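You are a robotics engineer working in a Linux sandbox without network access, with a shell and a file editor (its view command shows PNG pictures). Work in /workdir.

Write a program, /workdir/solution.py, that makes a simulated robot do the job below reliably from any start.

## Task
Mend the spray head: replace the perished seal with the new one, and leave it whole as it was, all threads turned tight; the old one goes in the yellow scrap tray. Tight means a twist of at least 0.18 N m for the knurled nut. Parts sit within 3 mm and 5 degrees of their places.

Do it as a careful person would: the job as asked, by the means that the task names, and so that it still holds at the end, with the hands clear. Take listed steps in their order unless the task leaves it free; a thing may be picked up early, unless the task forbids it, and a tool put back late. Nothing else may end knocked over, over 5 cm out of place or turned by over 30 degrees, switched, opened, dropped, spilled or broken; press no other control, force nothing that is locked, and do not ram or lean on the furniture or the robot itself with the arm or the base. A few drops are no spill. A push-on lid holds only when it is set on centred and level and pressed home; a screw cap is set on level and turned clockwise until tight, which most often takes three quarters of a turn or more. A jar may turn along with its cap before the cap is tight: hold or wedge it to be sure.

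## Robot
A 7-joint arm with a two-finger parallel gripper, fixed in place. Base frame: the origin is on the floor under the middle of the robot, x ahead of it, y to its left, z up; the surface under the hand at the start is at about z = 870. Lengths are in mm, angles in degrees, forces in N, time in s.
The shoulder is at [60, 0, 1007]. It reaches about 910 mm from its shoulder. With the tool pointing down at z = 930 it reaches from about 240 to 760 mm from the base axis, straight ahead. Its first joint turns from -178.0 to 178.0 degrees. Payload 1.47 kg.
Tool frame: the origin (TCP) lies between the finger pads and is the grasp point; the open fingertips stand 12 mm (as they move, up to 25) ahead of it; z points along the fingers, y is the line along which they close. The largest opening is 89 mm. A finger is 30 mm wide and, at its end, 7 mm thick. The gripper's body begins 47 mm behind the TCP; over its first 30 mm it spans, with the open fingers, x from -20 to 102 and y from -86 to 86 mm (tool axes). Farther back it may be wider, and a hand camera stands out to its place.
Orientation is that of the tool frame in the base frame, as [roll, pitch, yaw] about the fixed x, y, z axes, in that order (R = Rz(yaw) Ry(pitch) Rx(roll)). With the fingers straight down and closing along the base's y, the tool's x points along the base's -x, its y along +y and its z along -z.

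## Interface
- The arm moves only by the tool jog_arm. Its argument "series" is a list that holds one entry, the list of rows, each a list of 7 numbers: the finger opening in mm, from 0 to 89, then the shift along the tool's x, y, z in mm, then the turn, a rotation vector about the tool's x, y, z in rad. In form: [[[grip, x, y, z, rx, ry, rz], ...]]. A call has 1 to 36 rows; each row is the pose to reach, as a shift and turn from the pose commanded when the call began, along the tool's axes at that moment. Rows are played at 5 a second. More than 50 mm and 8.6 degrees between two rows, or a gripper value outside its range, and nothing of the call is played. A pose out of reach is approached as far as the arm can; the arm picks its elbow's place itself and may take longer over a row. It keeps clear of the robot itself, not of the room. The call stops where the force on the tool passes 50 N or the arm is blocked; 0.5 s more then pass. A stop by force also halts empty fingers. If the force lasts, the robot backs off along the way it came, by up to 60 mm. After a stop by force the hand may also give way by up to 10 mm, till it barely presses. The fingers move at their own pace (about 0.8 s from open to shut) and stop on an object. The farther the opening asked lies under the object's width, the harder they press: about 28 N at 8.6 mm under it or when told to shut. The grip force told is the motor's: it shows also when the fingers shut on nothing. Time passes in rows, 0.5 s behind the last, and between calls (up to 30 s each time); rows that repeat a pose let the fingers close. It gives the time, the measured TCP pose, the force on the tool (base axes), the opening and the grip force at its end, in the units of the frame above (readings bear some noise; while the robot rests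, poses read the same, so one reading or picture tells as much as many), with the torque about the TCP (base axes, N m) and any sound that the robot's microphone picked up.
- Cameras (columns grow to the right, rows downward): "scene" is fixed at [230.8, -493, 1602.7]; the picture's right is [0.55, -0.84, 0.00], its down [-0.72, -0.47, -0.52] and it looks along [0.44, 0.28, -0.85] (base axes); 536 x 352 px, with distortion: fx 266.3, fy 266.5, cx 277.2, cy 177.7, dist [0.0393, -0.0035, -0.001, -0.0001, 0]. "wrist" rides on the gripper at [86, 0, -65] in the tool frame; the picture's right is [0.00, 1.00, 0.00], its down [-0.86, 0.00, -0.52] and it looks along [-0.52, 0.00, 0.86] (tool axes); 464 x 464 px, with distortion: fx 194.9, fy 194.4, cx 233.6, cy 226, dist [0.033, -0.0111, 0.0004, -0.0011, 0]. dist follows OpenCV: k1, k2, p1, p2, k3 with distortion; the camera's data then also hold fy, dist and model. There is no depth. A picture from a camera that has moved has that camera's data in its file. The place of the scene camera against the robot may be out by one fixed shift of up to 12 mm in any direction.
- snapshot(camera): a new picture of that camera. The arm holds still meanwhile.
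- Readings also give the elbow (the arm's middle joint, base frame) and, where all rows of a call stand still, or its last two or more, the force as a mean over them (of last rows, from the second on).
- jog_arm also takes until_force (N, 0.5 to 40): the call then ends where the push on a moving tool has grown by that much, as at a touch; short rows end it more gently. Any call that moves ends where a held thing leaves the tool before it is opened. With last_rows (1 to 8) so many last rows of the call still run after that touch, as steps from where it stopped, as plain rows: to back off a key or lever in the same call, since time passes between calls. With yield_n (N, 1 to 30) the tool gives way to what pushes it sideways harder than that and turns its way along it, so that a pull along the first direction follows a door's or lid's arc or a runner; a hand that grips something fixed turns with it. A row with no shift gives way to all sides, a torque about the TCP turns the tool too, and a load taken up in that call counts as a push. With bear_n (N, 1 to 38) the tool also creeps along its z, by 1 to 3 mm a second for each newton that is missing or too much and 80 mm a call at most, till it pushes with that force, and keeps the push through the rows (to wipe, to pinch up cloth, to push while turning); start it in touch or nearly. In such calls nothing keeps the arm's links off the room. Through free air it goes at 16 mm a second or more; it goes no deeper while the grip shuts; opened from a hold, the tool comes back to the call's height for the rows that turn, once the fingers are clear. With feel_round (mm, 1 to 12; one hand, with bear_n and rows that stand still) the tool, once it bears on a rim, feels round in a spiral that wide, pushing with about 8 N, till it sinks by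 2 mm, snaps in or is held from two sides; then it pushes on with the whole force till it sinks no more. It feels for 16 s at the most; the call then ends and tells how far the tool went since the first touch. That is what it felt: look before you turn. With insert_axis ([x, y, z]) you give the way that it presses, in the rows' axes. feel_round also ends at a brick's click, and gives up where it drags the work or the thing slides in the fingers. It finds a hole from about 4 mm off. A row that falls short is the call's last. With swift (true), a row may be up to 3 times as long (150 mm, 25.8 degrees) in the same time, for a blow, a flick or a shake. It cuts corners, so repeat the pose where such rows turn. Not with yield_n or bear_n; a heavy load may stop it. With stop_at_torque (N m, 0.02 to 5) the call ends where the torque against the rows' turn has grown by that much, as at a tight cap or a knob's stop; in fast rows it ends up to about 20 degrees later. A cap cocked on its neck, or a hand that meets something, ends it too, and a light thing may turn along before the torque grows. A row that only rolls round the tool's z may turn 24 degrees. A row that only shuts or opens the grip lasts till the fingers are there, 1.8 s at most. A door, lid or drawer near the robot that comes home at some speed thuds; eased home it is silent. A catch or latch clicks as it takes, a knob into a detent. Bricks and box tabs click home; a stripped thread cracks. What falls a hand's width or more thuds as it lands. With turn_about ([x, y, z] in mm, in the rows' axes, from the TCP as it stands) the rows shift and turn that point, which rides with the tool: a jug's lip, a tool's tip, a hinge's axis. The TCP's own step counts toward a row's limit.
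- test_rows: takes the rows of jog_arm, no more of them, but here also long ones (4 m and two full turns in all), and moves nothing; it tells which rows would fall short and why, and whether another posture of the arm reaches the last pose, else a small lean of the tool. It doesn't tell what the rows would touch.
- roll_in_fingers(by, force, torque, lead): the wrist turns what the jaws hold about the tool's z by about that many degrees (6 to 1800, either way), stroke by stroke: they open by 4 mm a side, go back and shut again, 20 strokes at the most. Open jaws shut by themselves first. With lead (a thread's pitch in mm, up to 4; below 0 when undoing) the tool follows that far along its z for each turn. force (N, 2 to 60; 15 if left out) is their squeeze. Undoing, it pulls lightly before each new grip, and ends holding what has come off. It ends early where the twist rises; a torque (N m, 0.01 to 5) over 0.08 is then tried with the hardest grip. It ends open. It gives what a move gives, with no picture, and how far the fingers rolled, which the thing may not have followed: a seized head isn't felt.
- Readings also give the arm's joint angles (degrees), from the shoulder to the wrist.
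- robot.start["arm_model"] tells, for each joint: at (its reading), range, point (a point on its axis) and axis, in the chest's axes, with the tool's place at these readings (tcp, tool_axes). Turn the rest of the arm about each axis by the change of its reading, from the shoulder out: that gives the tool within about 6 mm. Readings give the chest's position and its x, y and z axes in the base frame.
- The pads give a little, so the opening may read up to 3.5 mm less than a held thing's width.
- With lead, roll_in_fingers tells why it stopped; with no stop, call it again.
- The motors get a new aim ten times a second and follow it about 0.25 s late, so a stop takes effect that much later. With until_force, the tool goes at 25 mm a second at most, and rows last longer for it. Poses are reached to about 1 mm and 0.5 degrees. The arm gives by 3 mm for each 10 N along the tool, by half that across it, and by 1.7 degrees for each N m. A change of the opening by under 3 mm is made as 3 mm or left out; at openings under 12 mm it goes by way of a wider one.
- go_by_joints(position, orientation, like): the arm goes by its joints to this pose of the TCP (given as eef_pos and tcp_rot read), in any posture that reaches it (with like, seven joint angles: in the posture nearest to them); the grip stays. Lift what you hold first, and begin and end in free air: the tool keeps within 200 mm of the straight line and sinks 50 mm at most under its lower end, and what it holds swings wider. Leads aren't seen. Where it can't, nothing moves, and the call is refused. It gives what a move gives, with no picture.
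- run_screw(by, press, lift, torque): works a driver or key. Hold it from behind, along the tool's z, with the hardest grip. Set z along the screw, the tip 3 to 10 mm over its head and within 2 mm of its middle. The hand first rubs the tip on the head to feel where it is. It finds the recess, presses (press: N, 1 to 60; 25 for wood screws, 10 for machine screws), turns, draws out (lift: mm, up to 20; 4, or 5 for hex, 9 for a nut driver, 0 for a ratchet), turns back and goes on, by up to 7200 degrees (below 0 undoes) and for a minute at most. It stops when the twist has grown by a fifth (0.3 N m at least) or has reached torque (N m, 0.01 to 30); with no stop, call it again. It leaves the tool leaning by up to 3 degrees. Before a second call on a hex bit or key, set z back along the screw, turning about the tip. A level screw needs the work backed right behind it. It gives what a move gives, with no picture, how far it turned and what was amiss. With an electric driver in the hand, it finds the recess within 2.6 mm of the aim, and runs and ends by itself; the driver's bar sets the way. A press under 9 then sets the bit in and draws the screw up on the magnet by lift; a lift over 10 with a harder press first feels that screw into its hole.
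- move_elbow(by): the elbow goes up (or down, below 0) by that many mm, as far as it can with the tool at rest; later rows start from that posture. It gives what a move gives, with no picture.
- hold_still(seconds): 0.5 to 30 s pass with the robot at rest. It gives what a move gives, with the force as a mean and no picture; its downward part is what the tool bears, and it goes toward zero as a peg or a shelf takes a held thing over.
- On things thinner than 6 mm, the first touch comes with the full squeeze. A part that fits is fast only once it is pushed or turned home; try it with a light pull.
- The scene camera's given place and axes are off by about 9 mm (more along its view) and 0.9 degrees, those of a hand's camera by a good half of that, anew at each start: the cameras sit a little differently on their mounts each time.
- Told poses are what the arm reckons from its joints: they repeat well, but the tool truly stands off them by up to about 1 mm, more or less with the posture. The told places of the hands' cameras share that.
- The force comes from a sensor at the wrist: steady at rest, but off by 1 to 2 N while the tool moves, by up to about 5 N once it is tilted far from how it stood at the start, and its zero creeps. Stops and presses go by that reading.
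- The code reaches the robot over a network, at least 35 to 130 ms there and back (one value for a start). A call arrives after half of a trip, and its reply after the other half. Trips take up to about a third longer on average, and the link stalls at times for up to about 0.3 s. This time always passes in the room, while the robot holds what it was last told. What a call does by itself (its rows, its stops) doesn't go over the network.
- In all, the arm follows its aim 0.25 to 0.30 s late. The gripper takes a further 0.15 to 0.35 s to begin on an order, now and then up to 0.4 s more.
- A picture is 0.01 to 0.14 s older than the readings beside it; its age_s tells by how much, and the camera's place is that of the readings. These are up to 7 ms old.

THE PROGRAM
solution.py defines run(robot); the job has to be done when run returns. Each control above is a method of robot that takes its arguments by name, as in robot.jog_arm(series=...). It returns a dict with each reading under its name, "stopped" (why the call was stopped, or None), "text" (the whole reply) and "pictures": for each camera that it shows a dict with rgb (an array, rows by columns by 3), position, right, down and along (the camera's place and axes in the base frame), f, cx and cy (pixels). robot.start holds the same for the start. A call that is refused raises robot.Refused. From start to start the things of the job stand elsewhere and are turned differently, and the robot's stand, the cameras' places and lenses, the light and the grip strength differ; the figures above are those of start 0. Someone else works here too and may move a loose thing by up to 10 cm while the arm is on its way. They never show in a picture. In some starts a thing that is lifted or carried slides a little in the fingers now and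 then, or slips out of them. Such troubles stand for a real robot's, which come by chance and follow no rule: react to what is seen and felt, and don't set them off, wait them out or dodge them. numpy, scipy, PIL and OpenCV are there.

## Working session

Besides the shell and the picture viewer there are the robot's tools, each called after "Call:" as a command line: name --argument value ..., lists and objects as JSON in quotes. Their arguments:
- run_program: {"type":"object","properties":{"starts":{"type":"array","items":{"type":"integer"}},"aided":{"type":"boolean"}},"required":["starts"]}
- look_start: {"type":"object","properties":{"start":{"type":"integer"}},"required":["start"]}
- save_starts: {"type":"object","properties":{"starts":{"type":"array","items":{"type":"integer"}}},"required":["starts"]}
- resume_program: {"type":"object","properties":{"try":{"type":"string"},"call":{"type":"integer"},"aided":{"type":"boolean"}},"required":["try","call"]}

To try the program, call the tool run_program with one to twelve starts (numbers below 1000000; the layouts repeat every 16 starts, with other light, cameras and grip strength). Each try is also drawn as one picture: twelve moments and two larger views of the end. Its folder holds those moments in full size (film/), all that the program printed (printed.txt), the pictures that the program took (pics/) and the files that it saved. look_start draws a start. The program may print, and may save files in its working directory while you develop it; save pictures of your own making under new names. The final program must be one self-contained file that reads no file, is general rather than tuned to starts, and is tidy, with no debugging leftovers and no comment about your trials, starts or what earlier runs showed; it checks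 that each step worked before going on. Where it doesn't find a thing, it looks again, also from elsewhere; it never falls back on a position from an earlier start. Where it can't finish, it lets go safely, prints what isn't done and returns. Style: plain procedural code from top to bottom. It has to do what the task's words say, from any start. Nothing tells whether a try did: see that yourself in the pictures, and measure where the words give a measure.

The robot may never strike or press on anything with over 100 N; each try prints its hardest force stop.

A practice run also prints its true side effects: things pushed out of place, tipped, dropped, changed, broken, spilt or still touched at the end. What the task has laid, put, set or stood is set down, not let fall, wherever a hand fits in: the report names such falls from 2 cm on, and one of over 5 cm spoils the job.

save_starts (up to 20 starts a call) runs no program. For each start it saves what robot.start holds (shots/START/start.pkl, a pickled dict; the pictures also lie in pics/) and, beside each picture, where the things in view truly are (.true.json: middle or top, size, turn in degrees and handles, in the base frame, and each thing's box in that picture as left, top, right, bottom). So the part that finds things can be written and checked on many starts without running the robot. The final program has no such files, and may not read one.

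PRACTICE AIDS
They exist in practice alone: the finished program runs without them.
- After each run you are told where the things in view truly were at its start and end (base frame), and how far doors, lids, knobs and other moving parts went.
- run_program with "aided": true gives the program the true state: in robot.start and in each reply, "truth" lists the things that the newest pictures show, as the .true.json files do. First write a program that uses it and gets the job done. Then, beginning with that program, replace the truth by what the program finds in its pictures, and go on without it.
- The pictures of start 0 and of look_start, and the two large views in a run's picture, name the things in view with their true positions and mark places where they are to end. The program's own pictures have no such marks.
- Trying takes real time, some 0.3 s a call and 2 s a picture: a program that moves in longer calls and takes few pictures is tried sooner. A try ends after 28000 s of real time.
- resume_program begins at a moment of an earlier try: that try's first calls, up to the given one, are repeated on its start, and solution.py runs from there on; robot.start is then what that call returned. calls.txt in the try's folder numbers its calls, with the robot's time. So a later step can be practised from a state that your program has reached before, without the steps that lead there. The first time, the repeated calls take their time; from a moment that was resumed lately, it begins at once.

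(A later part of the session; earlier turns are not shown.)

```bash
cd /workdir/dev2; cat a_head.py b_vision.py
```

```text
"""Mend the spray head: strip it, change its seal, build it up again and tighten the nut.

Lengths are in mm, angles in degrees. A stance is (heading, lean): the compass direction in
which the hand camera stands out, and how far the hand leans over toward that side.
"""
from contextlib import suppress
from itertools import product
from types import SimpleNamespace

import cv2
import numpy as np
from numpy.lib.stride_tricks import sliding_window_view
from scipy.ndimage import gaussian_filter1d, map_coordinates
from scipy.optimize import least_squares
from scipy.spatial.transform import Rotation

UP = np.array([0.0, 0.0, 1.0])
SHOULDER = np.array([60.0, 0.0, 1007.0])
TABLE = 870.0       # about; the exact height is felt
COVERS = ('disc', 'plate', 'ring', 'nut')   # the parts over the seal, from the bottom up

# Heights over the table.
BOARD, PEG_SEAT, BASE_TOP, STUD_TOP, NUT_TOP = 8, 17, 32, 104, 107
RING_OVER_BASE = 62
KNOB_ROWS, KNOB_PITCH = np.array([156, 240, 326, 410]), 180
THREAD = 6          # turns of the nut, at 1 mm each
TIGHT = 0.30        # N m
BACK, FORTH = -57, 33   # the leans between which the hand can swing close over the table

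S = SimpleNamespace()   # what is known of the robot and the room


class Retry(Exception):
    """A step went wrong in a way that another go can mend."""


class NoWay(Retry):
    """The hand cannot get to where it is asked."""


class GiveUp(Exception):
    """The job cannot be finished."""


# ---------------------------------------------------------------- the things of the job

def circle(radius, count, depth=0.0, sign=1, at=(0.0, 0.0), z=0.0):
    """Points of a round edge: x, y, z from the thing's top, normal, and the depth of the wall that hangs from it.

    A depth below 0 marks an edge that shows only where its wall is turned away.
    """
    a = np.arange(count) * 2 * np.pi / count
    c, s = np.cos(a), np.sin(a)
    return np.c_[at[0] + radius * c, at[1] + radius * s, np.full(count, z), sign * c, sign * s, np.full(count, depth)]


def dots(count, pitch_radius, radius, points):
    return np.vstack([circle(radius, points, at=p[:2]) for p in circle(pitch_radius, count)])


def oblong(length, width, depth, corner):
    sides = ((length, width, 1, 0), (length, width, -1, 0), (width, length, 0, 1), (width, length, 0, -1))
    return np.array([[nx * a / 2 - ny * t, ny * a / 2 + nx * t, 0, nx, ny, depth] for a, b, nx, ny in sides
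                     for t in np.linspace(corner - b / 2, b / 2 - corner, 20)])


def thing(colour, edges, height, radius, yaws=(0,), rounding=0.0, **more):
    """What a thing looks like. One of the colour 'level' may be lighter or darker than its ground."""
    return SimpleNamespace(colour=colour, edges=edges, height=height, radius=radius, yaws=yaws,
                           rounding=rounding, **more)


# seat: height of the part's foot on the head; entry: that height where it begins to slide on;
# tips: height of the fingertips over its foot; squeeze: opening asked for to hold it.
THINGS = {
    'base': thing('red', oblong(100, 84, 24, 7), 24, 66, range(0, 180, 5), 3.0),
    'tray': thing('yellow', oblong(110, 75, 18, 12), 18, 67, range(0, 180, 5), 2.0),
    'nut': thing('dark', np.r_[circle(13.25, 40, 12), circle(3, 16)], 17, 13.3,
                 seat=96, entry=104, tips=6, squeeze=17),
    'ring': thing('blue', np.r_[circle(29.6, 48, 18), circle(20.55, 32, sign=-1)], 18, 29.6,
                  seat=76, entry=90, tips=7, squeeze=56),
    'plate': thing('dark', np.r_[dots(18, 17.45, 1.1, 4), circle(3.6, 10)], 20, 24.5, range(0, 20, 4),
                   seat=70, entry=86, tips=6, squeeze=40),
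    'disc': thing('dark', np.r_[dots(8, 12.08, 3.2, 8), circle(3.4, 8)], 8, 19.5, range(0, 45, 5),
                  seat=78, entry=104, tips=1.5, squeeze=31),
    'old seal': thing('brown', np.r_[circle(16.5, 40, 8), circle(9.4, 24, -1, sign=-1)], 8, 17,
                      seat=70, entry=78, tips=1.5, squeeze=31),
    'new seal': thing('green', np.r_[circle(17, 40, 8), circle(8.9, 24, -1, sign=-1)], 8, 17,
                      seat=70, entry=78, tips=1.5, squeeze=31),
    'upturned nut': thing('dark', np.r_[circle(13.25, 40, 12, z=-5), circle(3, 16)], 17, 13.3),
    'upturned ring': thing('blue', np.r_[circle(29.6, 48, 18), circle(25, 32, sign=-1)], 18, 29.6),
    'upturned plate': thing('level', np.r_[circle(24.5, 36), circle(20.5, 32), circle(3.6, 12, z=-17)], 20, 24.5),
    'upturned disc': thing('level', np.r_[circle(19.5, 40), circle(3.4, 16)], 8, 19.5),
}
RING_WALL = SimpleNamespace(offset=21.9, width=14.8, play=3, open=22, squeeze=9, release=19.5, tips=13.5,
                            short=8.5, shifts=())


# ---------------------------------------------------------------- geometry

def compass(angle):
    return np.array([np.cos(np.radians(angle)), np.sin(np.radians(angle)), 0.0])


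def bearing(v):
    return np.degrees(np.arctan2(v[1], v[0]))


def turn(vector):
    return Rotation.from_rotvec(vector, degrees=True).as_matrix()


def at_height(p, z):
    return np.array([p[0], p[1], z], float)


def apart(p, q):
    return np.hypot(p[0] - q[0], p[1] - q[1])


def tool_axes(stance):
    return turn([0, 0, stance[0]]) @ turn([0, stance[1], 0]) @ np.diag([1.0, -1.0, -1.0])


def fingertip(gap):
    """How far the fingertips stand ahead of the TCP at this opening."""
    return np.sqrt(55 ** 2 - (gap / 2 - 9) ** 2) - 30.04


# ---------------------------------------------------------------- seeing

def look():
    """Takes a picture with the hand camera and sorts it into colour maps."""
    picture = S.robot.snapshot(camera='wrist')['pictures']['wrist']
    keep(picture)  #D
    rgb = np.asarray(picture['rgb'], np.float32)
    pixels = rgb.reshape(-1, 3)
    bright = pixels.max(1)
    grey = pixels[(bright > 40) & (bright < 235) & (pixels.min(1) > 0.65 * bright)]
    if len(grey):
        rgb = rgb / np.median(grey / grey.mean(1, keepdims=True), 0)
    r, g, b = cv2.split(cv2.GaussianBlur(rgb, (0, 0), 0.6))
    level = np.maximum(np.maximum(r, g), b) + 20
    reddish, yellowish = r - g, 1.6 * (g - b)
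    brown = np.maximum(np.minimum(reddish, yellowish) - 0.15 * abs(reddish - yellowish), 0)
    maps = {'red': r - np.maximum(g, b), 'green': g - np.maximum(r, b), 'blue': b - np.maximum(r, g),
            'yellow': np.minimum(r, g) - b, 'brown': 200 * brown / level, 'dark': -level, 'level': level}
    view = SimpleNamespace(
        maps=maps, eye=np.array(picture['position'], float), dist=np.array(picture['dist'], float),
        axes=np.c_[picture['right'], picture['down'], picture['along']],
        lens=np.array([[picture['f'], 0, picture['cx']], [0, picture['fy'], picture['cy']], [0, 0, 1]]))
    view.rgb = picture['rgb']  #D
    maps['open'] = open_sight(view)
    return view


def camera(view, mount=None):
    """Place and axes of the camera, corrected by how it truly sits on its mount."""
    mount = S.mount if mount is None else mount
    return view.eye + view.axes @ mount[:3], view.axes @ turn(mount[3:])


def project(view, points, mount=None):
    eye, axes = camera(view, mount)
    q = (points - eye) @ axes
    x, y = np.moveaxis(q[..., :2] / np.maximum(q[..., 2:], 1), -1, 0)
    r2 = np.minimum(x * x + y * y, 3.5)
    k1, k2, p1, p2, k3 = view.dist
    s = 1 + r2 * (k1 + r2 * (k2 + r2 * k3))
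    bent = np.stack([x * s + 2 * p1 * x * y + p2 * (r2 + 2 * x * x),
                     y * s + 2 * p2 * x * y + p1 * (r2 + 2 * y * y)], -1)
    return bent * np.diag(view.lens)[:2] + view.lens[:2, 2]


def sight_line(view, pixel):
    eye, axes = camera(view)
    ray = axes @ np.r_[cv2.undistortPoints(np.array([[pixel]], float), view.lens, view.dist).ravel(), 1]
    return eye, ray / np.linalg.norm(ray)


def sample(view, name, pixels):
    mode = 'constant' if name == 'open' else 'nearest'
    return map_coordinates(view.maps[name], [pixels[..., 1], pixels[..., 0]], order=1, mode=mode)


def open_sight(view):
    """1 where the picture shows the room, 0 where it shows the hand itself."""
    place, axes = measured()
    y, z = S.reading['finger_gap'] / 2, fingertip(S.reading['finger_gap'])
    links = ((15, [(y - 0.5, z), (y + 8, z), (y - 0.5, z - 14), (y + 8, z - 14)]),
             (15, [(y - 0.5, z - 13), (y + 14, z - 13), (y - 0.5, z - 45), (y + 14, z - 45)]),
             (16, [(y, z - 42), (y + 21, z - 42), (17, -55), (y + 42, -55)]))
    mask = np.zeros(view.maps['level'].shape, np.float32)
    mask[3:int(0.8 * len(mask)), 3:-3] = 1
    for side, (half, corners) in product((1, -1), links):
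        points = np.array([[x, side * a, b] for x in (-half, half) for a, b in corners])
        cv2.fillConvexPoly(mask, cv2.convexHull(project(view, place + points @ axes.T).astype(np.int32)), 0)
    return mask if S.calibrated else cv2.erode(mask, np.ones((25, 25), np.uint8))


def outline(view, name, top, axes):
    """The edges of a thing that this view would show: points and tangents in the base frame."""
    shape = THINGS[name]
    points, normals, depths = shape.edges[:, :3].copy(), shape.edges[:, 3:] * [1, 1, 0], shape.edges[:, 5]
    eye = (camera(view)[0] - top) @ axes
    facing = ((eye - points) * normals).sum(1) > 0
    points[:, 2] -= facing * depths
    tangents = np.cross(UP, normals)
    graze = np.cross(tangents, eye - points)
    graze /= np.linalg.norm(graze, axis=1, keepdims=True)
    points += shape.rounding * (graze - normals + np.where(facing, 1, -1)[:, None] * UP)
    sharp = ~(facing & (depths < 0))
    return top + points[sharp] @ axes.T, tangents[sharp] @ axes.T


def plan(view, name, centre, half, step=1.0):
    """A colour map as seen from straight above, on the level square about centre."""
    x, y = np.meshgrid(np.arange(-half, half + 1) * step, np.arange(-half, half + 1) * step)
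    return sample(view, name, project(view, centre + np.stack([x, y, 0 * x], -1)))


def edge_field(view, colour, centre, half):
    """In plan, which way a colour grows: arrows that are about 1 long at a clear edge."""
    blur = 0.6 if colour in ('dark', 'level') else 1.2
    gy, gx = np.gradient(cv2.GaussianBlur(plan(view, colour, centre, half), (0, 0), blur))
    weight = plan(view, 'open', centre, half) / (np.hypot(gx, gy) + 0.025 * plan(view, 'level', centre, half))
    return gx * weight, gy * weight


def matches(views, name, near, reach, poses):
    """Yields a thing's best match (score, top, axes) for each pose in each cell within reach of near."""
    shape = THINGS[name]
    half = int(reach + shape.radius + 60)
    fields = [(view, camera(view)[0], *edge_field(view, shape.colour, near, half)) for view in views]
    cell = min(int(reach), 20)
    cells = np.arange(-int((reach - 1) // (2 * cell)), int((reach - 1) // (2 * cell)) + 1) * 2 * cell
    for dx, dy, axes in product(cells, cells, poses):
        centre, score = near + [dx, dy, 0], 0
        for view, eye, gx, gy in fields:
            points, tangents = outline(view, name, centre, axes)
            spots = (eye + (points - eye) * (near[2] - eye[2]) / (points[:, 2:] - eye[2]) - near)[:, :2]
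            i, j = np.clip(np.rint(spots).astype(int) + half - cell, 0, 2 * (half - cell)).T
            x, y = (sliding_window_view(g, (2 * cell + 1, 2 * cell + 1))[j, i] for g in (gx, gy))
            tx, ty = tangents.T[:2, :, None, None].astype(np.float32)
            fits = tx * y - ty * x
            if shape.colour == 'level':
                fits = abs(fits) - abs(tx * x + ty * y)
            score = score + fits.mean(0) / len(views)
        j, i = np.unravel_index(score.argmax(), score.shape)
        yield score[j, i], centre + [i - cell, j - cell, 0], axes


def match(view, name, near, reach, yaws=None):
    """The best level match of a thing's edges within reach of near: score, top, axes."""
    poses = [turn([0, 0, yaw]) for yaw in (THINGS[name].yaws if yaws is None else yaws)]
    return max(matches([view], name, near, reach, poses), key=lambda found: found[0])


def find_edges(view, name, top, axes, reach, over=0):
    """Pairs a thing's expected edge points with the sharpest edge within reach pixels across them.

    The thing stands over top by over; the points are given from top, in its axes.
    """
    points, tangents = outline(view, name, top + over * axes[:, 2], axes)
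    pixels = project(view, points)
    along = project(view, points + tangents) - pixels
    across = np.c_[-along[:, 1], along[:, 0]] / np.linalg.norm(along, axis=1, keepdims=True)
    steps = np.arange(-reach - 1, reach + 1.01, 0.25)
    profile = sample(view, THINGS[name].colour, pixels[:, None] + steps[:, None] * across[:, None])
    fall = -4 * gaussian_filter1d(profile, 2.0, axis=1, order=1, mode='nearest')
    if THINGS[name].colour == 'level':
        fall = abs(fall)
    k = fall[:, 3:-3].argmax(1) + 3
    before, peak, after = (fall[np.arange(len(k)), k + d] for d in (-1, 0, 1))
    shift = steps[k] + 0.125 * (before - after) / np.minimum(before - 2 * peak + after, -1e-6)
    shown = sample(view, 'open', pixels) > 0.99
    found = shown & (peak > np.maximum(before, after)) & (peak > 0.025 * sample(view, 'level', pixels))
    return SimpleNamespace(view=view, name=name, over=over, points=(points[found] - top) @ axes,
                           across=across[found], pixels=(pixels + shift[:, None] * across)[found],
                           agree=(found & (abs(shift) < 0.8)).sum() / max(shown.sum(), len(shown) / 2))


def solve(edges, top, axes, rise=0.0, tilt=0.0, mount=False):
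    """The pose that fits the found edges best; with mount, the camera's seat on the hand is fitted along.

    rise and tilt tell by about how much the height and the lean may differ from those given.
    """
    spread = np.r_[50, 50, rise, tilt, tilt, 20, np.array([6, 6, 6, 0.6, 0.6, 0.6]) * mount]
    free = spread > 0

    def unpack(values):
        change = np.zeros(12)
        change[free] = values
        return top + change[:3], turn(change[3:6]) @ axes, S.mount + change[6:]

    def misfit(values):
        place, turned, seat = unpack(values)
        errors = [((project(e.view, place + e.points @ turned.T, seat) - e.pixels) * e.across).sum(1) for e in edges]
        return np.r_[0.4 * np.arcsinh(np.concatenate(errors) / 0.4),
                     0.6 * (values + np.r_[np.zeros(6), S.mount][free]) / spread[free]]

    top, axes, S.mount = unpack(least_squares(misfit, np.zeros(free.sum()), max_nfev=40, ftol=1e-4).x)
    return top, axes


def refine(view, name, top, axes, rise=0.0, tilt=0.0, reaches=(4, 2.5, 1.5, 1.5)):
    """Fits a thing to its edges in the view: top, axes and the share of its edges that agree."""
    for reach in reaches:
        top, axes = solve([find_edges(view, name, top, axes, reach)], top, axes, rise, tilt)
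    return top, axes, find_edges(view, name, top, axes, 1.5).agree


def colour_patches(view, colour, z):
    """Where the larger patches of a colour would lie if they were at height z."""
    mask = (view.maps[colour] > 0.25 * view.maps['level']) & (view.maps['open'] > 0)
    count, _, stats, centres = cv2.connectedComponentsWithStats(mask.astype(np.uint8))
    places = []
    for i in sorted(range(1, count), key=lambda k: -stats[k, 4])[:6]:
        eye, ray = sight_line(view, centres[i])
        if stats[i, 4] > 25 and ray[2] < -0.2:
            places.append(eye + ray * (z - eye[2]) / ray[2])
    return places


def dark_discs(view):
    """Sight lines to round dark spots on a light ground, with their angular radius."""
    grey = view.maps['level'] - 20
    ground = cv2.morphologyEx(grey, cv2.MORPH_CLOSE, np.ones((41, 41), np.uint8))
    depth = cv2.distanceTransform(cv2.resize(((grey < 0.42 * ground) & (ground > 50)).astype(np.uint8), None,
                                             fx=2, fy=2), cv2.DIST_L2, 5) / 2
    count, labels = cv2.connectedComponents((depth > 2.2).astype(np.uint8))
    discs = []
    for i in range(1, count):
        rows, columns = np.nonzero(labels == i)
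        inner = depth[rows, columns]
        core = inner > 0.75 * inner.max()
        pixel = np.array([columns[core].mean(), rows[core].mean()]) / 2 - 0.25
        if len(rows) < 36 * inner.max() ** 2 and sample(view, 'open', pixel[None])[0] > 0.99:
            eye, ray = sight_line(view, pixel)
            discs.append((eye, ray, inner.max() / view.lens[0, 0] * (ray @ camera(view)[1][:, 2])))
    return discs


def find_cabinet(views):
    """The wall cabinet, as the upright plane on which the dark discs form its grid of knobs.

    Returns the direction in which it faces and the foot of one column of knobs, or None.
    """
    discs = [disc for view in views for disc in dark_discs(view)]
    if len(discs) < 8:
        return None
    eyes, rays, sizes = map(np.array, zip(*discs))
    depths = np.arange(-60.0, 260.0, 2.0)
    best = (12, None)
    for angle in bearing(SHOULDER - S.head) + np.arange(-75, 76):
        out, along = compass(angle), compass(angle + 90)
        ranges = ((S.head - eyes) @ out - depths[:, None]) / np.minimum(rays @ out, -0.01)
        points = eyes - S.head + ranges[..., None] * rays
        weights = np.exp(-(abs(points[..., 2:] - KNOB_ROWS).min(-1) / 12) ** 2) * (abs(ranges * sizes - 12) < 4)
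        phase = np.angle((weights * np.exp(2j * np.pi * (points @ along) / KNOB_PITCH)).sum(1))
        column = phase * KNOB_PITCH / (2 * np.pi)
        aside = (points @ along - column[:, None] + KNOB_PITCH / 2) % KNOB_PITCH - KNOB_PITCH / 2
        scores = (weights * np.exp(-(aside / 12) ** 2)).sum(1)
        k = scores.argmax()
        if scores[k] > best[0]:
            best = (scores[k], (out, S.head - depths[k] * out + column[k] * along))
    dbg.cab = best[0]  #D
    return best[1]
```

```bash
cd /workdir/dev2; cat c_move.py; cat hook.py build.sh ed.py; cat x_inject.py x_r3.py
```

```text
# ---------------------------------------------------------------- room for the hand

def mark(name, centre, z_top, half=(0, 0), radius=0, yaw=0, z_foot=0, wall=0):
    """Notes an obstacle: an upright box with round corners, hollow if it has a wall."""
    S.solids[name] = [centre[0], centre[1], yaw, *half, radius, z_foot, z_top, wall]


def distances(points, skip=()):
    """How far each point lies from the nearest obstacle."""
    rows = [row for name, row in S.solids.items() if name not in skip]
    if not rows:
        return np.full(len(points), 1000.0)
    x, y, yaw, half_x, half_y, radius, z_foot, z_top, wall = np.array(rows, float).T[:, :, None]
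    offset = (points[:, 0] - x + 1j * (points[:, 1] - y)) * np.exp(-1j * np.radians(yaw))

    def beyond(a, b):
        return np.hypot(np.maximum(a, 0), np.maximum(b, 0)) + np.minimum(np.maximum(a, b), 0)

    flat = beyond(abs(offset.real) - half_x, abs(offset.imag) - half_y) - radius
    flat = np.where(wall > 0, abs(flat + wall / 2) - wall / 2, flat)
    return beyond(flat, np.maximum(z_foot - points[:, 2], points[:, 2] - z_top)).min(0)


def hand_balls(gap):
    """The hand and wrist as balls (x, y, z, radius) in the tool frame."""
    y, z = gap / 2, fingertip(gap)
    balls = [(90, b, -68, 21) for b in (-28, 0, 28)] + [(55, 0, -90, 30)]
    balls += [(0, 0, c, 45) for c in range(-115, -320, -20)]
    balls += [(-41, b, c, 15) for b in (-9, 9) for c in (-82, -104, -126)]
    for side in (1, -1):
        balls += [(a, side * (y + 3.5), z - 3.5, 3.5) for a in (-11.5, 0, 11.5)]
        balls += [(a, side * (y + 6), z - c, 6) for a in (-9, 9) for c in (14, 26, 38)]
        balls += [(0, side * max(y + 22, 35), c, 20) for c in (-45, -65, -85)]
    return np.array(balls, float)


def room(place, stance, gap, skip=(), load=False, over_table=15):
    """How far the hand, with its load if asked, is from touching anything or from its reach's end."""
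    axes, balls = tool_axes(stance), hand_balls(gap)
    centres, radii = place + balls[:, :3] @ axes.T, balls[:, 3]
    floor = (centres[:, 2] - radii)[radii > 10].min() - S.table - over_table
    if load and S.held:
        part = THINGS[S.held]
        rim = np.c_[circle(part.radius - 2, 10)[:, :2], np.full(10, 2 - part.height)]
        centres, radii = np.r_[centres, place + axes @ S.hold + rim], np.r_[radii, np.full(10, 2)]
    wrist = place - 247 * axes[:, 2] - SHOULDER
    inward = axes[:, 2] * (wrist @ axes[:, 2]) - wrist
    stretch = 655 - np.linalg.norm(wrist + 76 * inward / np.linalg.norm(inward))
    return min((distances(centres, skip) - radii).min(), floor, stretch, apart(place, SHOULDER) - 215)


def headings(place, winding=1):
    """The headings that the wrist can take at this place, wound as it is or, with -1, the other way."""
    return bearing(place - SHOULDER) + 360 - winding * S.side * np.arange(166.0, 20.0, -4.0)


def astray(heading):
    """How far the camera is turned from facing away from the cabinet."""
    return abs((heading - bearing(S.out) + 180) % 360 - 180)


def best_stance(task, lean, axis=UP, windings=(1,)):
    """The heading that leaves the hand the most room at this lean: its cost, the stance and that room.

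    A task is (a function that gives its TCP places for a stance, opening, obstacles to skip).
    The fingers are to close at right angles to the part's axis.
    """
    places, gap, skip = task
    options = []
    for winding in windings:
        for heading in headings(places((0, 0))[0], winding):
            free = min(room(p, (heading, lean), gap, skip) for p in places((heading, lean)))
            cost = 0.4 * max(10 - free, 0) ** 2 + 0.03 * astray(heading) + 250 * (axis @ compass(heading + 90)) ** 2
            options.append((cost + 10 * (winding < 0), (heading, lean), free))
    return min(options)


def plan_move(source, target, axis=UP, windings=(1,)):
    """The stance for picking a part up, with a lean that also suits the place where it goes."""
    best = (np.inf, None, 0)
    for lean in range(0, 36, 3):
        cost, stance, free = best_stance(source, lean, axis, windings)
        later_cost, _, later_free = best_stance(target, lean)
        best = min(best, (0.5 * lean + cost + later_cost, stance, min(free, later_free)))
        if best[0] < 0.5 * (lean + 3):
            break
    note('stance', np.round(best[1]).tolist(), 'room', best[2])  #D
    if best[2] < -4:
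        raise GiveUp('there is no room for the hand')
    return best[1]


def widest_swing(places, gap):
    """The widest free range of headings at the head, with as little lean as will do: low, high, lean."""
    best = (0, 0, 0)
    for lean in range(0, 21, 5):
        run = []
        for heading in headings(S.head):
            free = min(room(p, (heading, lean), gap, ('stack',)) for p in places((heading, lean)))
            run = (run + [heading])[-31:] if free > 7 else []
            if run and abs(run[-1] - run[0]) > best[1] - best[0]:
                best = (min(run), max(run), lean)
        if best[1] - best[0] >= 28:
            break
    return best


# ---------------------------------------------------------------- moving

def measured():
    reading = S.reading
    return np.array(reading['eef_pos'], float), Rotation.from_euler('xyz', reading['tcp_rot'], True).as_matrix()


def stance_now():
    """The stance that the arm was last told, its heading wound as the wrist is."""
    heading = bearing(S.axes[:, 1]) + 90
    wound = bearing(S.place - SHOULDER) + 360 - S.reading['joint angles'][6]
    return np.array([heading + 360 * round((wound - heading) / 360), -np.degrees(np.arcsin(S.axes[2, 0]))])


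def relative(place, axes):
    """A pose as a shift and a turn from the one that the arm was last told."""
    return np.r_[S.axes.T @ (place - S.place), Rotation.from_matrix(S.axes.T @ axes).as_rotvec()]


def in_reach(poses):
    """Whether the arm can go through these poses (TCP place, stance), one after the other."""
    rows = [[float(S.gap), *map(float, relative(place, tool_axes(stance)))] for place, stance in poses]
    dbg.calls += 1  #D
    return 'every row is in reach' in S.robot.test_rows(series=[rows])['text']


def jog(steps, **options):
    """Plays steps (opening, TCP place, tool axes); tells whether something stopped them."""
    moves = np.array([relative(place, axes) for _, place, axes in steps])
    rows = [[float(step[0]), *map(float, move)] for step, move in zip(steps, moves)]
    S.reading = S.robot.jog_arm(series=[rows], **options)
    reached, told = relative(*measured()), moves[-1]
    stopped, short = bool(S.reading['stopped']), 'out of reach' in S.reading['text']
    if short:
        told = reached
    elif stopped:
        path = np.vstack([np.linspace(a, b, 40) for a, b in zip(np.r_[np.zeros((1, 6)), moves], moves)])
        told = path[np.linalg.norm((path - reached) * [1, 1, 1, 100, 100, 100], axis=1).argmin()]
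    trace(rows, options, reached - told)  #D
    if np.linalg.norm(S.reading['ft_force']) < 1.5:
        told = told + 0.3 * (reached - told)
    S.place, S.axes = S.place + S.axes @ told[:3], S.axes @ Rotation.from_rotvec(told[3:]).as_matrix()
    S.gap = steps[-1][0]
    if S.held and not gripping():
        name, S.held = S.held, None
        S.tops[name] = at_height(S.place, S.table + THINGS[name].height)
        S.lost.add(name)
        raise Retry(f'the {name} slipped out of the fingers')
    if short:
        lift_elbow()
        raise NoWay('the arm fell short')
    return stopped


def lift_elbow():
    """With the elbow on top, the joints stay clear of their end stops."""
    S.reading = S.robot.move_elbow(by=200)
    trace([[S.gap]], {}, np.zeros(6))  #D


def gripping():
    return S.reading['grip_force'] > 1.5 and 'left' not in str(S.reading['stopped'])


def glide(place, stance=None, gap=None, pace=35.0, **options):
    """Moves straight, pace mm a row; tells whether something stopped the move."""
    start, first = S.place, stance_now()
    S.stance = np.array(S.stance if stance is None else stance, float)
    gap = S.gap if gap is None else gap
    count = int(max(np.linalg.norm(place - start) / pace, np.linalg.norm(S.stance - first) / 7.5)) + 1
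    steps = [(gap, start + (place - start) * k / count, tool_axes(first + (S.stance - first) * k / count))
             for k in range(1, count + 1)]
    return any(jog(steps[k:k + 22], **options) for k in range(0, count, 22))


def set_gap(gap):
    jog([(gap, S.place, S.axes)])


def travel(place, stance, gap=None):
    """Goes to a pose through free air: straight if there is room, else by a ramp, else higher and farther out."""
    gap = S.gap if gap is None else gap
    if gap < S.gap and room(place, stance, S.gap) < 10:
        set_gap(gap)
    start, first, wide = S.place, stance_now(), max(gap, S.gap)
    stance = np.array(stance, float)
    high = max(start[2], place[2], S.table + NUT_TOP + 45)
    routes = [[(place, stance)]]
    if apart(start, place) > 70:
        (lower, _), (upper, pose) = sorted(((start, first), (place, stance)), key=lambda end: end[0][2])
        routes.append([(upper + 70 * compass(bearing(lower - upper)), pose), (place, stance)])
    for near, far in sorted(product((0, 30, 70, 120), repeat=2), key=sum):
        routes.append([(at_height(start + near * S.out, high), first),
                       (at_height(place + far * S.out, high), stance), (place, stance)])

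    def least_room(route):
        legs = zip([(start, first)] + route, route)
        return min(room(p + (q - p) * t, a + (b - a) * t, wide, load=True) for (p, a), (q, b) in legs
                   for t in np.linspace(0, 1, int(np.linalg.norm(q - p) / 12 + np.linalg.norm(b - a) / 8) + 2))

    needed = min(10, room(start, first, wide, load=True), room(place, stance, wide, load=True)) - 0.7
    route = next((r for r in routes if least_room(r) > needed), None) or max(routes, key=least_room)
    note('travel', len(route), 'needed', needed, 'has', least_room(route))  #D
    if least_room(route) < min(-5, room(start, first, wide, load=True) - 1):
        raise NoWay('the way is blocked')
    for k, (point, pose) in enumerate(route):
        if k == len(route) - 1 or np.linalg.norm(point - S.place) + np.linalg.norm(pose - S.stance) > 1:
            if glide(point, pose, gap):
                raise Retry('the hand met something on its way')


def rise(height):
    glide(S.place + height * UP, pace=12)



# ---- dev only
import pickle as _pk, traceback as _tb, time as _tm
np.set_printoptions(suppress=True, precision=2, linewidth=220)
dbg = SimpleNamespace(n=0, calls=0, log=None, truth=None, seen={})
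def note(*a):
    print(*[round(float(x), 2) if isinstance(x, (float, np.floating)) else x for x in a], file=dbg.log, flush=True)
def keep(picture):
    dbg.n += 1; dbg.calls += 1
    d = dict(picture); d.update(eef_pos=S.reading['eef_pos'], tcp_rot=S.reading['tcp_rot'], gap=S.reading['finger_gap'], mount=S.mount, table=S.table, truth=dbg.truth)
    _pk.dump(d, open(f'x_{dbg.n}.pkl', 'wb')); note(f'#{dbg.calls} pic', dbg.n)
    for t in dbg.truth or []:
        if t['name'] in ('spray head','knurled nut','guard ring','spray plate','swirl disc','perished seal','new seal','scrap tray','repair board','steel parts dish'):
            k = (*t['centre'], t['yaw'], t['tilt']); o = dbg.seen.get(t['name'])
            if o is None or max(abs(a - b) for a, b in zip(k, o)) > 1.5: note('      TRUE', t['name'], k); dbg.seen[t['name']] = k
_STD = ('t','eef_pos','tcp_rot','ft_force','wrist_torque','finger_gap','grip_force','stopped','text','pictures','truth','joint angles','elbow','chest position','chest axes','mean force',"joints allow a turn about the tool's z of")
def trace(rows, options, err):
    r = S.reading; dbg.calls += 1
    note(f'  #{dbg.calls}', r['t'], len(rows), 'g%.0f' % rows[-1][0], ''.join(f'{k[0]}{v}' for k, v in options.items()), r['eef_pos'], 'e', (S.axes @ err[:3]).round(1), np.degrees(err[3:]).round(1), 'F', r['ft_force'], 'T', r['wrist_torque'][2], 'g', r['finger_gap'], r['grip_force'], 'J', [round(j) for j in r['joint angles']], (r['stopped'] or '')[:70], {k: v for k, v in r.items() if k not in _STD and not k.startswith('stopped in')} or '')
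def stage(*a):
    note('=====', *a, 'after call', dbg.calls)
    d = {k: v for k, v in vars(S).items() if k not in ('robot', 'reading', 'overviews')}
    _pk.dump(d, open(f'ck_{dbg.calls}.pkl', 'wb'))
    if a[0] == 'unscrew':
        _pk.dump([SimpleNamespace(**{**vars(v), 'rgb': None, 'maps': {k: v.maps[k] for k in ('open', 'level')}}) for v in S.overviews], open('ck_views.pkl', 'wb'))
def restore(robot, run_dir, call):
    vars(S).clear(); vars(S).update(_pk.load(open(f'/workdir/runs/{run_dir}/ck_{call}.pkl', 'rb')))
    S.overviews = _pk.load(open(f'/workdir/runs/{run_dir}/ck_views.pkl', 'rb'))
    S.robot, S.reading = robot, robot.start; dbg.calls = call; vars(S).setdefault('fallen', {}); vars(S).setdefault('shunned', [])
class _Spy:
    def __init__(s, r): s.r = r
    def __getattr__(s, k): return getattr(s.r, k)
    def snapshot(s, **k):
        r = s.r.snapshot(**k); dbg.truth = r.get('truth'); return r
_run = run
def run(robot):
    dbg.log = open('log.txt', 'w'); t0 = _tm.time()
    try:
        _run(_Spy(robot))
    except Exception:
        note(_tb.format_exc()); print(_tb.format_exc()[-700:])
    print('t', S.reading['t'], 'real', round(_tm.time() - t0), 'cpu', round(_tm.process_time()))
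_print = print
def print(*a, **k):
    _print(*a, **k)
    if 'file' not in k and dbg.log: _print('>>>', *a, file=dbg.log, flush=True)
#!/bin/bash
cd /workdir/dev2
if [ "$1" = final ]; then cat a_head.py b_vision.py c_move.py d_task.py | grep -v '#D$' > ../solution.py
else cat a_head.py b_vision.py c_move.py d_task.py hook.py $2 > ../solution.py; fi
python3 -m py_compile ../solution.py && wc -l ../solution.py
def sub(s,old,new,n=1):
    assert s.count(old)>=1,old
    return s.replace(old,new) if n==0 else s.replace(old,new,n)
def between(s,a,b,new):
    i=s.index(a); j=s.index(b,i); return s[:i]+new+s[j:]

# test rig: opens the fingers in mid-carry, to practise the recovery
import random as _rd
dbg.drops = {}
_glide = glide
def glide(place, stance=None, gap=None, pace=35.0, **options):
    if S.held and pace == 35.0 and dbg.drops.get(S.held, 0) > 0 and S.held not in S.fallen and apart(place, S.place) > 70 and S.place[2] > dbg.above:
        dbg.drops[S.held] -= 1
        f = dbg.rnd.uniform(0.3, 0.6) if apart(place, S.head) < 60 else dbg.rnd.uniform(0.4, 0.8)
        a = S.place.copy(); b = a + (place - a) * f; n = int(np.linalg.norm(b - a) / 35) + 1
        note('INJECT', S.held, b)
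        g = S.gap; name = S.held
        if dbg.rnd.random() < dbg.flip:
            _glide(a + (b - a) * 0.3, (S.stance[0], 30))
            a = S.place.copy()
        jog([(g if k < n - 3 else S.grip.open, a + (b - a) * min(k + 1, n) / n, S.axes) for k in range(n)] + [(S.grip.open, b, S.axes)] * 3)
    return _glide(place, stance, gap, pace, **options)
dbg.above = 0; dbg.flip = 0
_shift = shift
def shift(name, target, deliver):
    dbg.drops = {name: 1} if (name, deliver.__name__) in dbg.plan else {}
    return _shift(name, target, deliver)
_run0 = _run
def _run(robot):
    dbg.rnd = _rd.Random(int(abs(robot.start['eef_pos'][0]*1000+robot.start['pictures']['wrist']['f']*100)))
    moves = [(n, 'park') for n in ('nut', 'ring', 'plate', 'disc')] + [('old seal', 'scrap')] + [(n, 'fit') for n in ('new seal', 'disc', 'plate', 'ring', 'nut')]
    dbg.plan = dbg.rnd.sample(moves, 2) + [('plate', dbg.rnd.choice(('park', 'fit')))]
    dbg.flip = 0.3
    print(dbg.plan)
    _run0(robot)
```

```bash
cd /workdir/dev2; sed -n 1,470p d_task.py
```

```text
# ---------------------------------------------------------------- finding things

def note_head(top, axes):
    S.head, S.head_axes = at_height(top, S.table), axes
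    mark('base', top, S.table + BASE_TOP, (50, 42), yaw=bearing(axes[:, 0]))
    mark('lever', top, S.table + 55, (40, 14), 12, bearing(axes[:, 0]))
    mark('stack', top, S.table + (NUT_TOP + THREAD if 'nut' in S.stack else STUD_TOP), radius=30)
    for name in S.stack:
        S.tops[name] = seated(name)


def note_tray(top, axes):
    S.tray = top
    mark('tray', top, top[2], (47, 29.5), 8, bearing(axes[:, 0]), wall=4.5)


def note_part(name, top):
    S.tops[name] = top
    mark(name, top, top[2], radius=THINGS[name].radius)


def seated(name):
    """The middle of a part's top when it sits on the head."""
    return S.head + (THINGS[name].seat + THINGS[name].height) * UP


def spot(view, name, height, least):
    """A coloured thing anywhere in the view, height over the table: top and axes, or None."""
    found = []
    for near in colour_patches(view, THINGS[name].colour, S.table + height):
        if apart(near, SHOULDER) < 900:
            score, top, axes = match(view, name, near, 40 if THINGS[name].radius > 30 else 15)
            if name == 'base' and 'ring' in S.stack:
                score = min(score, match(view, 'ring', top + RING_OVER_BASE * UP, 8)[0] + 0.05)
            found.append((score, top, axes))
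    score, top, axes = max(found, key=lambda f: f[0], default=(0, None, None))
    note('spot', name, score, top)  #D
    if score < least:
        return None
    if name == 'base':
        crosswise = match(view, name, top, 20, [bearing(axes[:, 1])])[1:]
        top, axes = max((top, axes), crosswise, key=lambda pose: refine(view, name, *pose, rise=12)[2])
    return refine(view, name, top, axes, tilt=3 * (name == 'tray'))[:2]


def go_round(azimuth, radius, height, wrist, lean):
    """Takes the hand round the shoulder to this azimuth; farther out if the elbow has no room behind it."""
    for outward in (0, 60, 100):
        first = bearing(S.place - SHOULDER)
        angles = np.linspace(first, azimuth, int(abs(azimuth - first) / 30) + 2)
        with suppress(NoWay):
            for angle in angles if outward else angles[1:]:
                place = at_height(SHOULDER + (radius + outward) * compass(angle), S.table + height)
                if glide(place, (angle + 360 - wrist * S.side, lean)):
                    raise GiveUp('the hand met something while looking round')
            return


def overview(azimuth, radius=290, height=300):
    """A picture of the bench from well back, the hand at this azimuth from the shoulder."""
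    if S.place[2] < S.table + 280:
        with suppress(NoWay):
            glide(at_height(S.place + 80 * S.out * ('cabinet' in S.solids), S.table + 300))
    go_round(azimuth, radius, height, 158, 30)
    return look()


def survey():
    """Finds the head, the new seal, the tray and the cabinet from afar."""
    views, found = [], {}
    wanted = {'base': (BASE_TOP, 0.38), 'new seal': (PEG_SEAT + 8, 0.42), 'tray': (BOARD + 18, 0.5)}

    def take(azimuth, **how):
        views.append(overview(azimuth, **how))
        for name, (height, least) in wanted.items():
            seen = spot(views[-1], name, height, least)
            if seen:
                found[name] = seen

    for azimuth in (-20, 20, -60, 60, -100, 100):
        take(azimuth)
        if 'base' in found:
            break
    else:
        raise GiveUp('the spray head was not found')
    note_head(*found['base'])
    middle = bearing(S.head - SHOULDER)
    lift_elbow()
    take(middle + 22)
    take(middle - 26)
    take(middle, radius=330, height=320)
    for aside in (-45, 45, -10, 10):
        if len(found) < len(wanted) or not find_cabinet(views):
            take(middle + aside, radius=310 - aside / 2)
    if len(found) < len(wanted):
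        raise GiveUp(f'not found: {", ".join(sorted(set(wanted) - set(found)))}')
    note_head(*found['base'])
    note_tray(*found['tray'])
    note_part('new seal', found['new seal'][0])
    S.peg, S.overviews = S.tops['new seal'], views
    map_bench(views)


def map_bench(views):
    """Notes the cabinet over the bench and the board under the work, and closes off what lies beyond its ends."""
    cabinet = find_cabinet(views)
    if cabinet:
        S.out, knob = cabinet
        yaw, lowest = bearing(S.out), S.table + KNOB_ROWS[0]
        mark('cabinet', knob - 224 * S.out, 2000, (200, 900), yaw=yaw, z_foot=lowest - 36)
        for k in range(-3, 4):
            mark(f'knobs {k}', knob + k * KNOB_PITCH * compass(yaw + 90) - 12 * S.out, 2000, (14, 14), yaw=yaw,
                 z_foot=lowest - 13)
        note('cabinet', yaw, dbg.cab, 'head n', (S.head - knob) @ S.out, 'seal n', (S.peg - knob) @ S.out)  #D
    elif 'cabinet' not in S.solids:
        S.out = compass(bearing(SHOULDER - S.head))
    along = np.cross(UP, S.out)
    along *= np.sign((S.head - S.peg) @ along)
    mark('board', S.peg + 88 * along + 34 * S.out, S.table + BOARD, (210, 75), yaw=bearing(along))
    mark('beyond', S.peg + 500 * along, S.table + 270, (200, 200), yaw=bearing(along))
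    mark('dish', S.peg - 210 * along + 140 * S.out, S.table + 42, radius=80)


def over_head(stance, gap, clear=16):
    """The TCP place that keeps the fingertips clear by so much over the tight nut."""
    corner = tool_axes(stance)[:, 2] * fingertip(gap) - 15 * np.sin(np.radians(stance[1])) * UP
    return S.head + (NUT_TOP + clear) * UP - corner


def pick_side():
    """Winds the wrist to that side of its end stop on which the camera can face away from the cabinet."""
    azimuth = bearing(S.head - SHOULDER)
    skew = (bearing(S.out) - bearing((S.head + S.peg) / 2 - SHOULDER)) % 360 - 180
    if skew * S.side < -6:
        set_gap(44)
        go_round(azimuth, 290, 300, 150, 0)
        S.side = -S.side
        go_round(azimuth, 290, 300, 150, 0)


def touch_nut():
    """The height of the nut's top, felt with the shut fingers."""
    task = (lambda s: [over_head(s, 0), over_head(s, 0, 0)], 44, ('stack',))
    stance = plan_move(task, task)
    corner = np.array([15.0 * (stance[1] > 0), 0, fingertip(0)])
    aside = 8 * compass(stance[0]) * (stance[1] > 0)
    place = S.head + NUT_TOP * UP - tool_axes(stance) @ corner + aside
    travel(place + 16 * UP, stance, 0)
    if not glide(place + 4 * UP, pace=2, until_force=3) and not glide(place - 8 * UP, pace=0.8, until_force=3):
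        raise Retry('the nut was not felt')
    place, axes = measured()
    height = (place + axes @ corner)[2]
    rise(16)
    glide(S.place, gap=44)
    return height


def head_edges(view):
    """The edges of the head's base and of its ring in a view, each fitted on its own."""
    near, eye = S.head + BASE_TOP * UP, camera(view)[0]
    yaws = bearing(S.head_axes[:, 0]) + np.arange(-6, 7, 3)
    tries = [match(view, 'base', eye + scale * (near - eye), 16, yaws) for scale in (0.92, 0.96, 1, 1.04, 1.08)]
    top, axes, _ = refine(view, 'base', *max(tries, key=lambda found: found[0])[1:], rise=8)
    ring = refine(view, 'ring', match(view, 'ring', top + RING_OVER_BASE * UP, 8)[1], axes, rise=3)[0]
    edges = [find_edges(view, 'base', top, axes, 1.5),
             find_edges(view, 'ring', ring - RING_OVER_BASE * UP, axes, 1.5, RING_OVER_BASE)]
    note('head_edges', top, np.array([e.agree for e in edges]))  #D
    if edges[0].agree < 0.4:
        raise Retry('the spray head has moved')
    return [e for e in edges if e.agree > 0.4]


def calibrate():
    """Learns how the camera sits on the hand, and the head's exact place and height."""
    edges = []

    def fit_head(view, rise):
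        edges.extend(head_edges(view))
        before = S.mount
        top, axes = solve(edges, at_height(S.head, S.table + BASE_TOP), S.head_axes, rise, mount=True)
        agree = [find_edges(e.view, e.name, top, axes, 1.5, e.over).agree for e in edges]
        note('calibrate', top, np.array(agree), S.mount)  #D
        if min(agree) < 0.3:
            S.mount = before
            raise Retry('the spray head has moved')
        note_head(top, axes)

    travel(S.head + 130 * S.out + 170 * UP, (min(headings(S.head), key=astray), 30), 76)
    lift_elbow()
    front = look()
    seen = spot(front, 'base', BASE_TOP, 0.38)
    if not seen:
        survey()
        raise Retry('the spray head has moved')
    note_head(*seen)
    fit_head(front, 1)
    poses = [(S.head + 30 * S.out + 38 * compass(h) + 150 * UP, (h, 12), 76) for h in headings(S.head)]
    fan = [pose for pose in poses if astray(pose[1][0]) < 90 and room(*pose) > 5]
    if not fan:
        raise GiveUp('there is no room for the hand at the spray head')
    for k in (0, len(fan) // 2, -1):
        travel(*fan[k])
        fit_head(look(), 1)
    lift_elbow()
    map_bench(S.overviews + [front])
    height = touch_nut()
    if abs(height - S.table - NUT_TOP) > 8:
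        raise Retry('the nut is not felt where it is seen')
    S.table = height - NUT_TOP
    note_head(S.head, S.head_axes)
    S.calibrated = True
    fit_head(look(), 0)
    map_bench(S.overviews + [front])
    seen = spot(front, 'tray', BOARD + 18, 0.45)
    if seen:
        note_tray(*seen)
    seen = spot(front, 'new seal', PEG_SEAT + 8, 0.42)
    if seen:
        note_part('new seal', seen[0])


def see_head(view):
    """Updates the head's place from its red base; False if it is not where it was."""
    yaw = bearing(S.head_axes[:, 0])
    score, top, axes = match(view, 'base', S.head + BASE_TOP * UP, 12, yaw + np.arange(-12, 13, 3))
    top, axes, agree = refine(view, 'base', top, axes, reaches=(3, 2, 1.5))
    note('head', score, agree, top - S.head, bearing(axes[:, 0]) - yaw)  #D
    if score < 0.33 or agree < 0.4:
        return False
    note_head(top, axes)
    return True


def view_from(point):
    """A picture with the hand over this point, or as little farther from the cabinet as it has room."""
    gap = S.gap if S.held else 70
    for outward in range(0, 121, 20):
        place = at_height(point + outward * S.out, S.table + NUT_TOP + 55)
        options = [(room(place, (h, 8), gap), h) for h in headings(place)[:16]]
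        free, heading = max(options, key=lambda option: min(option[0], 15))
        if free > 5:
            with suppress(NoWay):
                travel(place, (heading, 8), gap)
                return look()
    return None


def vantage_points(near):
    """Moves the camera to one place after another over the bench, the nearest first; yields the views."""
    along = np.cross(UP, S.out)
    middle = (S.head + S.peg) / 2
    points = [middle + a * along + b * S.out for a in (-130, 0, 130) for b in (50, 150, 250)]
    for point in [near + 40 * S.out] + sorted(points, key=lambda p: apart(p, near)):
        view = view_from(point)
        if view:
            yield view


def find_head():
    for view in vantage_points(S.head + 40 * S.out):
        for height in (BASE_TOP, BASE_TOP - BOARD):
            seen = spot(view, 'base', height, 0.38)
            if seen:
                return note_head(*seen)
    raise GiveUp('the spray head is lost')


def find_tray():
    for view in vantage_points(S.tray + 30 * S.out):
        seen = spot(view, 'tray', BOARD + 18, 0.45)
        if seen:
            return note_tray(*seen)
    raise GiveUp('the scrap tray is lost')


def see_part(view, name, near, reach):
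    """The middle of a part's top, within reach of near and at its height, or None."""
    score, top, axes = match(view, name, near, reach)
    top, axes, agree = refine(view, name, top, axes, reaches=(2, 1.5, 1.5))
    note('part', name, score, agree, top - near)  #D
    return top if score > 0.4 and agree > (0.25 if name == 'old seal' else 0.55) else None


def search(views, shape, near, reach, feet):
    """Matches (score, top, axes), the best first, of a thing that may lie askew at any of these heights."""
    leans = [np.eye(3)] + [turn(tilt * compass(way)) for tilt in (14, 32, 54) for way in range(0, 360, 45)]
    poses = [lean @ turn([0, 0, yaw]) for lean in leans for yaw in THINGS[shape].yaws]
    levels = [at_height(near, S.table + foot + THINGS[shape].height) for foot in feet]
    return sorted((one for level in levels for one in matches(views, shape, level, reach, poses)),
                  key=lambda one: -one[0])


def likely_places(view, name, shapes):
    """Where a lost part's top may be, the likeliest first: on the head, or on the bench clear of the other parts."""
    part = THINGS[name]
    found = search([view], name, S.head, 20, (part.seat, part.entry))[:1]
    for shape in shapes:
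        others = [S.head + 74 * UP] + [top for other, top in S.tops.items() if other != name]
        taken = list(project(view, np.array(others)))
        for one in search([view], shape, S.place + 10 * S.axes[:, 0], 100, (0, 8, 18, 32)):
            pixel = project(view, one[1])
            if len(taken) < len(others) + 2 and np.linalg.norm(taken - pixel, axis=1).min() > 14:
                found.append(one)
                taken.append(pixel)
    note('likely', [(round(float(s), 2), t.round()) for s, t, _ in found])  #D
    return [top for score, top, _ in sorted(found, key=lambda one: -one[0]) if score > 0.33]


def inspect(name, shapes, near):
    """How a part lies whose top is about at near, from two close views.

    Returns by how much more of its edges agree than is needed to be sure, and its middle, axis and shape.
    """
    part = THINGS[name]
    views = [view_from(near + 20 * S.out + aside * np.cross(UP, S.out)) for aside in (-45, 45)]
    feet = near[2] - S.table - part.height + np.arange(-12, 13, 4)
    found = [(-1, (near, UP, name))]
    for shape in shapes if all(views) else ():
        _, top, axes = search(views, shape, near, 20, feet)[0]
        for reach in (3, 2, 1.5, 1.5, 1.5):
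            edges = [find_edges(view, shape, top, axes, reach) for view in views]
            top, axes = solve(edges, top, axes, 5, 10)
        needed = {'old seal': 0.4, 'nut': 0.66}.get(name, 0.5) + 0.17 * (THINGS[shape].colour == 'level')
        surplus = np.mean([e.agree for e in edges]) - needed
        note('inspect', shape, surplus, top, np.degrees(np.arccos(axes[2, 2])))  #D
        found.append((surplus, (top - axes[:, 2] * part.height / 2, axes[:, 2], shape)))
    return max(found, key=lambda one: one[0] + (one[0] > 0) - 0.3 * np.hypot(*one[1][1][:2]))


def note_found(name, middle, axis, shape):
    """Notes a part as seated on the head, as standing on the table, or else as fallen."""
    part = THINGS[name]
    foot, level = middle[2] - part.height / 2 - S.table, axis[2] > np.cos(np.radians(12))
    S.lost.discard(name)
    S.fallen.pop(name, None)
    if level and abs(foot - part.seat) < 4 and apart(middle, S.head) < 4:
        S.stack.add(name)
        S.tops[name] = seated(name)
        return
    on_table = level and foot < 4
    note_part(name, at_height(middle, S.table + part.height + (0 if on_table else foot)))
    if shape != name or not on_table or any(apart(middle, place) < 5 for place in S.shunned):
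        S.fallen[name] = SimpleNamespace(axis=axis, upturned=shape != name, on_table=on_table)


def find_part(name):
    """Searches the head and the bench for a part that is not where it was left, whichever way up it lies."""
    shapes = [shape for shape in (name, f'upturned {name}') if shape in THINGS]
    S.solids.pop(name, None)
    if apart(S.place, S.head) < 50:
        rise(max(S.table + STUD_TOP + 32 - S.place[2], 0))
    best = (-0.15, None)
    for view in vantage_points(S.tops[name]):
        for top in likely_places(view, name, shapes):
            seen = inspect(name, [name] if top[2] > S.table + THINGS[name].seat else shapes, top)
            best = max(best, seen, key=lambda one: one[0])
            if best[0] > 0:
                return note_found(name, *best[1])
    if best[1] is None:
        raise GiveUp(f'the {name} is lost')
    return note_found(name, *best[1])


# ---------------------------------------------------------------- handling parts

def grip_of(name):
    """How a part is taken where it lies now. The ring is soft off the head, so there it is taken by its wall."""
    part = THINGS[name]
    width = 2 * part.radius
    if name in S.fallen:
        squeeze = {'ring': 44, 'old seal': 26, 'new seal': 26}.get(name, part.squeeze)
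        return SimpleNamespace(offset=0, width=width, play=width - squeeze + 1, open=width + 13, squeeze=squeeze,
                               release=width + 11, tips=part.tips, short=0, shifts=(-10, 10))
    if name == 'ring' and name not in S.stack:
        return RING_WALL
    return SimpleNamespace(offset=0, width=width, play=3.5, open=width + 11, squeeze=part.squeeze,
                           release=width + 8, tips=part.tips, short=0, shifts=())


def grip_place(name, top, stance, grip):
    """The TCP place for holding a part whose top is at top.

    A leaning finger grips near its low corner; in a tight spot the grip may be shifted along the pads.
    """
    height, slope = THINGS[name].height, np.sin(np.radians(stance[1]))
    places = []
    for shift in (0 if grip is RING_WALL else np.clip(stance[1], -6, 6), *grip.shifts):
        tips = grip.tips + (grip is not RING_WALL) * max(15 * abs(slope) - shift * slope - 0.7, 0)
        if not places or tips < height - 3:
            places.append(top + (tips - height) * UP - tool_axes(stance) @ [shift, -grip.offset, fingertip(grip.width)])
    if len(places) == 1:
        return places[0]
    return max(places, key=lambda place: min(room(place, stance, grip.open, (name,)), 3))


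def headroom(name, top, on_head):
    """How far a part has to be lifted from there to be carried off."""
    foot = top[2] - THINGS[name].height - S.table
    return max((STUD_TOP + 6 if on_head else BOARD + 24) - foot, 20)


def task_at(name, top, grip, on_head):
    def places(stance):
        low = grip_place(name, top, stance, grip)
        return [low, low + headroom(name, top, on_head) * UP]

    raised = top[2] - THINGS[name].height > S.table + BOARD - 2
    return places, grip.open, (name,) + ('board',) * int(raised) + ('stack', 'lever') * on_head


def held_top():
    place, axes = measured()
    return place + axes @ S.hold


def carry_place(top):
    """The TCP place that brings the top of the held part to top."""
    return top - tool_axes(S.stance) @ S.hold


def missed(name, how):
    """The Retry for a part that was not to be had. Off the head, it is then looked for anew."""
    if name not in S.stack:
        S.lost.add(name)
        S.shunned.append(S.tops[name])
    return Retry(f'the {name} {how}')


def pick(name, target):
    """Looks at a part from close by, grips it and lifts it. target gives the task that follows."""
    grip, on_head = grip_of(name), name in S.stack
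    for _ in range(5):
        top = S.tops[name]
        here = task_at(name, top, grip, on_head)
        stance = plan_move(here, target(name, grip))
        travel(here[0](stance)[1], stance, grip.open)
        view = look()
        if on_head:
            if not see_head(view):
                find_head()
                continue
        else:
            seen = see_part(view, name, top, 20)
            if seen is None:
                raise missed(name, 'is not seen where it was')
            note_part(name, seen)
        if apart(top, S.tops[name]) < 5:
            return take(name, grip)
    raise Retry(f'the {name} does not stay in its place')


def take(name, grip):
    """Lowers the open fingers round the part under them, grips it and lifts it."""
    top, hover, on_head = S.tops[name], S.place[2], name in S.stack
    low = grip_place(name, top, S.stance, grip)
    if apart(low, S.place) > 1:
        glide(at_height(low, hover))
    met = glide(low, pace=4, until_force=4)
    if met:
        rise(1.5)
    if met and S.place[2] > low[2] + grip.play or not close_on(name, top, grip):
        rise(hover - S.place[2])
        raise missed(name, 'was not caught')
    if not pull_up(hover):
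        glide(low, pace=3, until_force=4)
        let_go()
        if on_head:
            S.stack.add(name)
        rise(hover - S.place[2])
```

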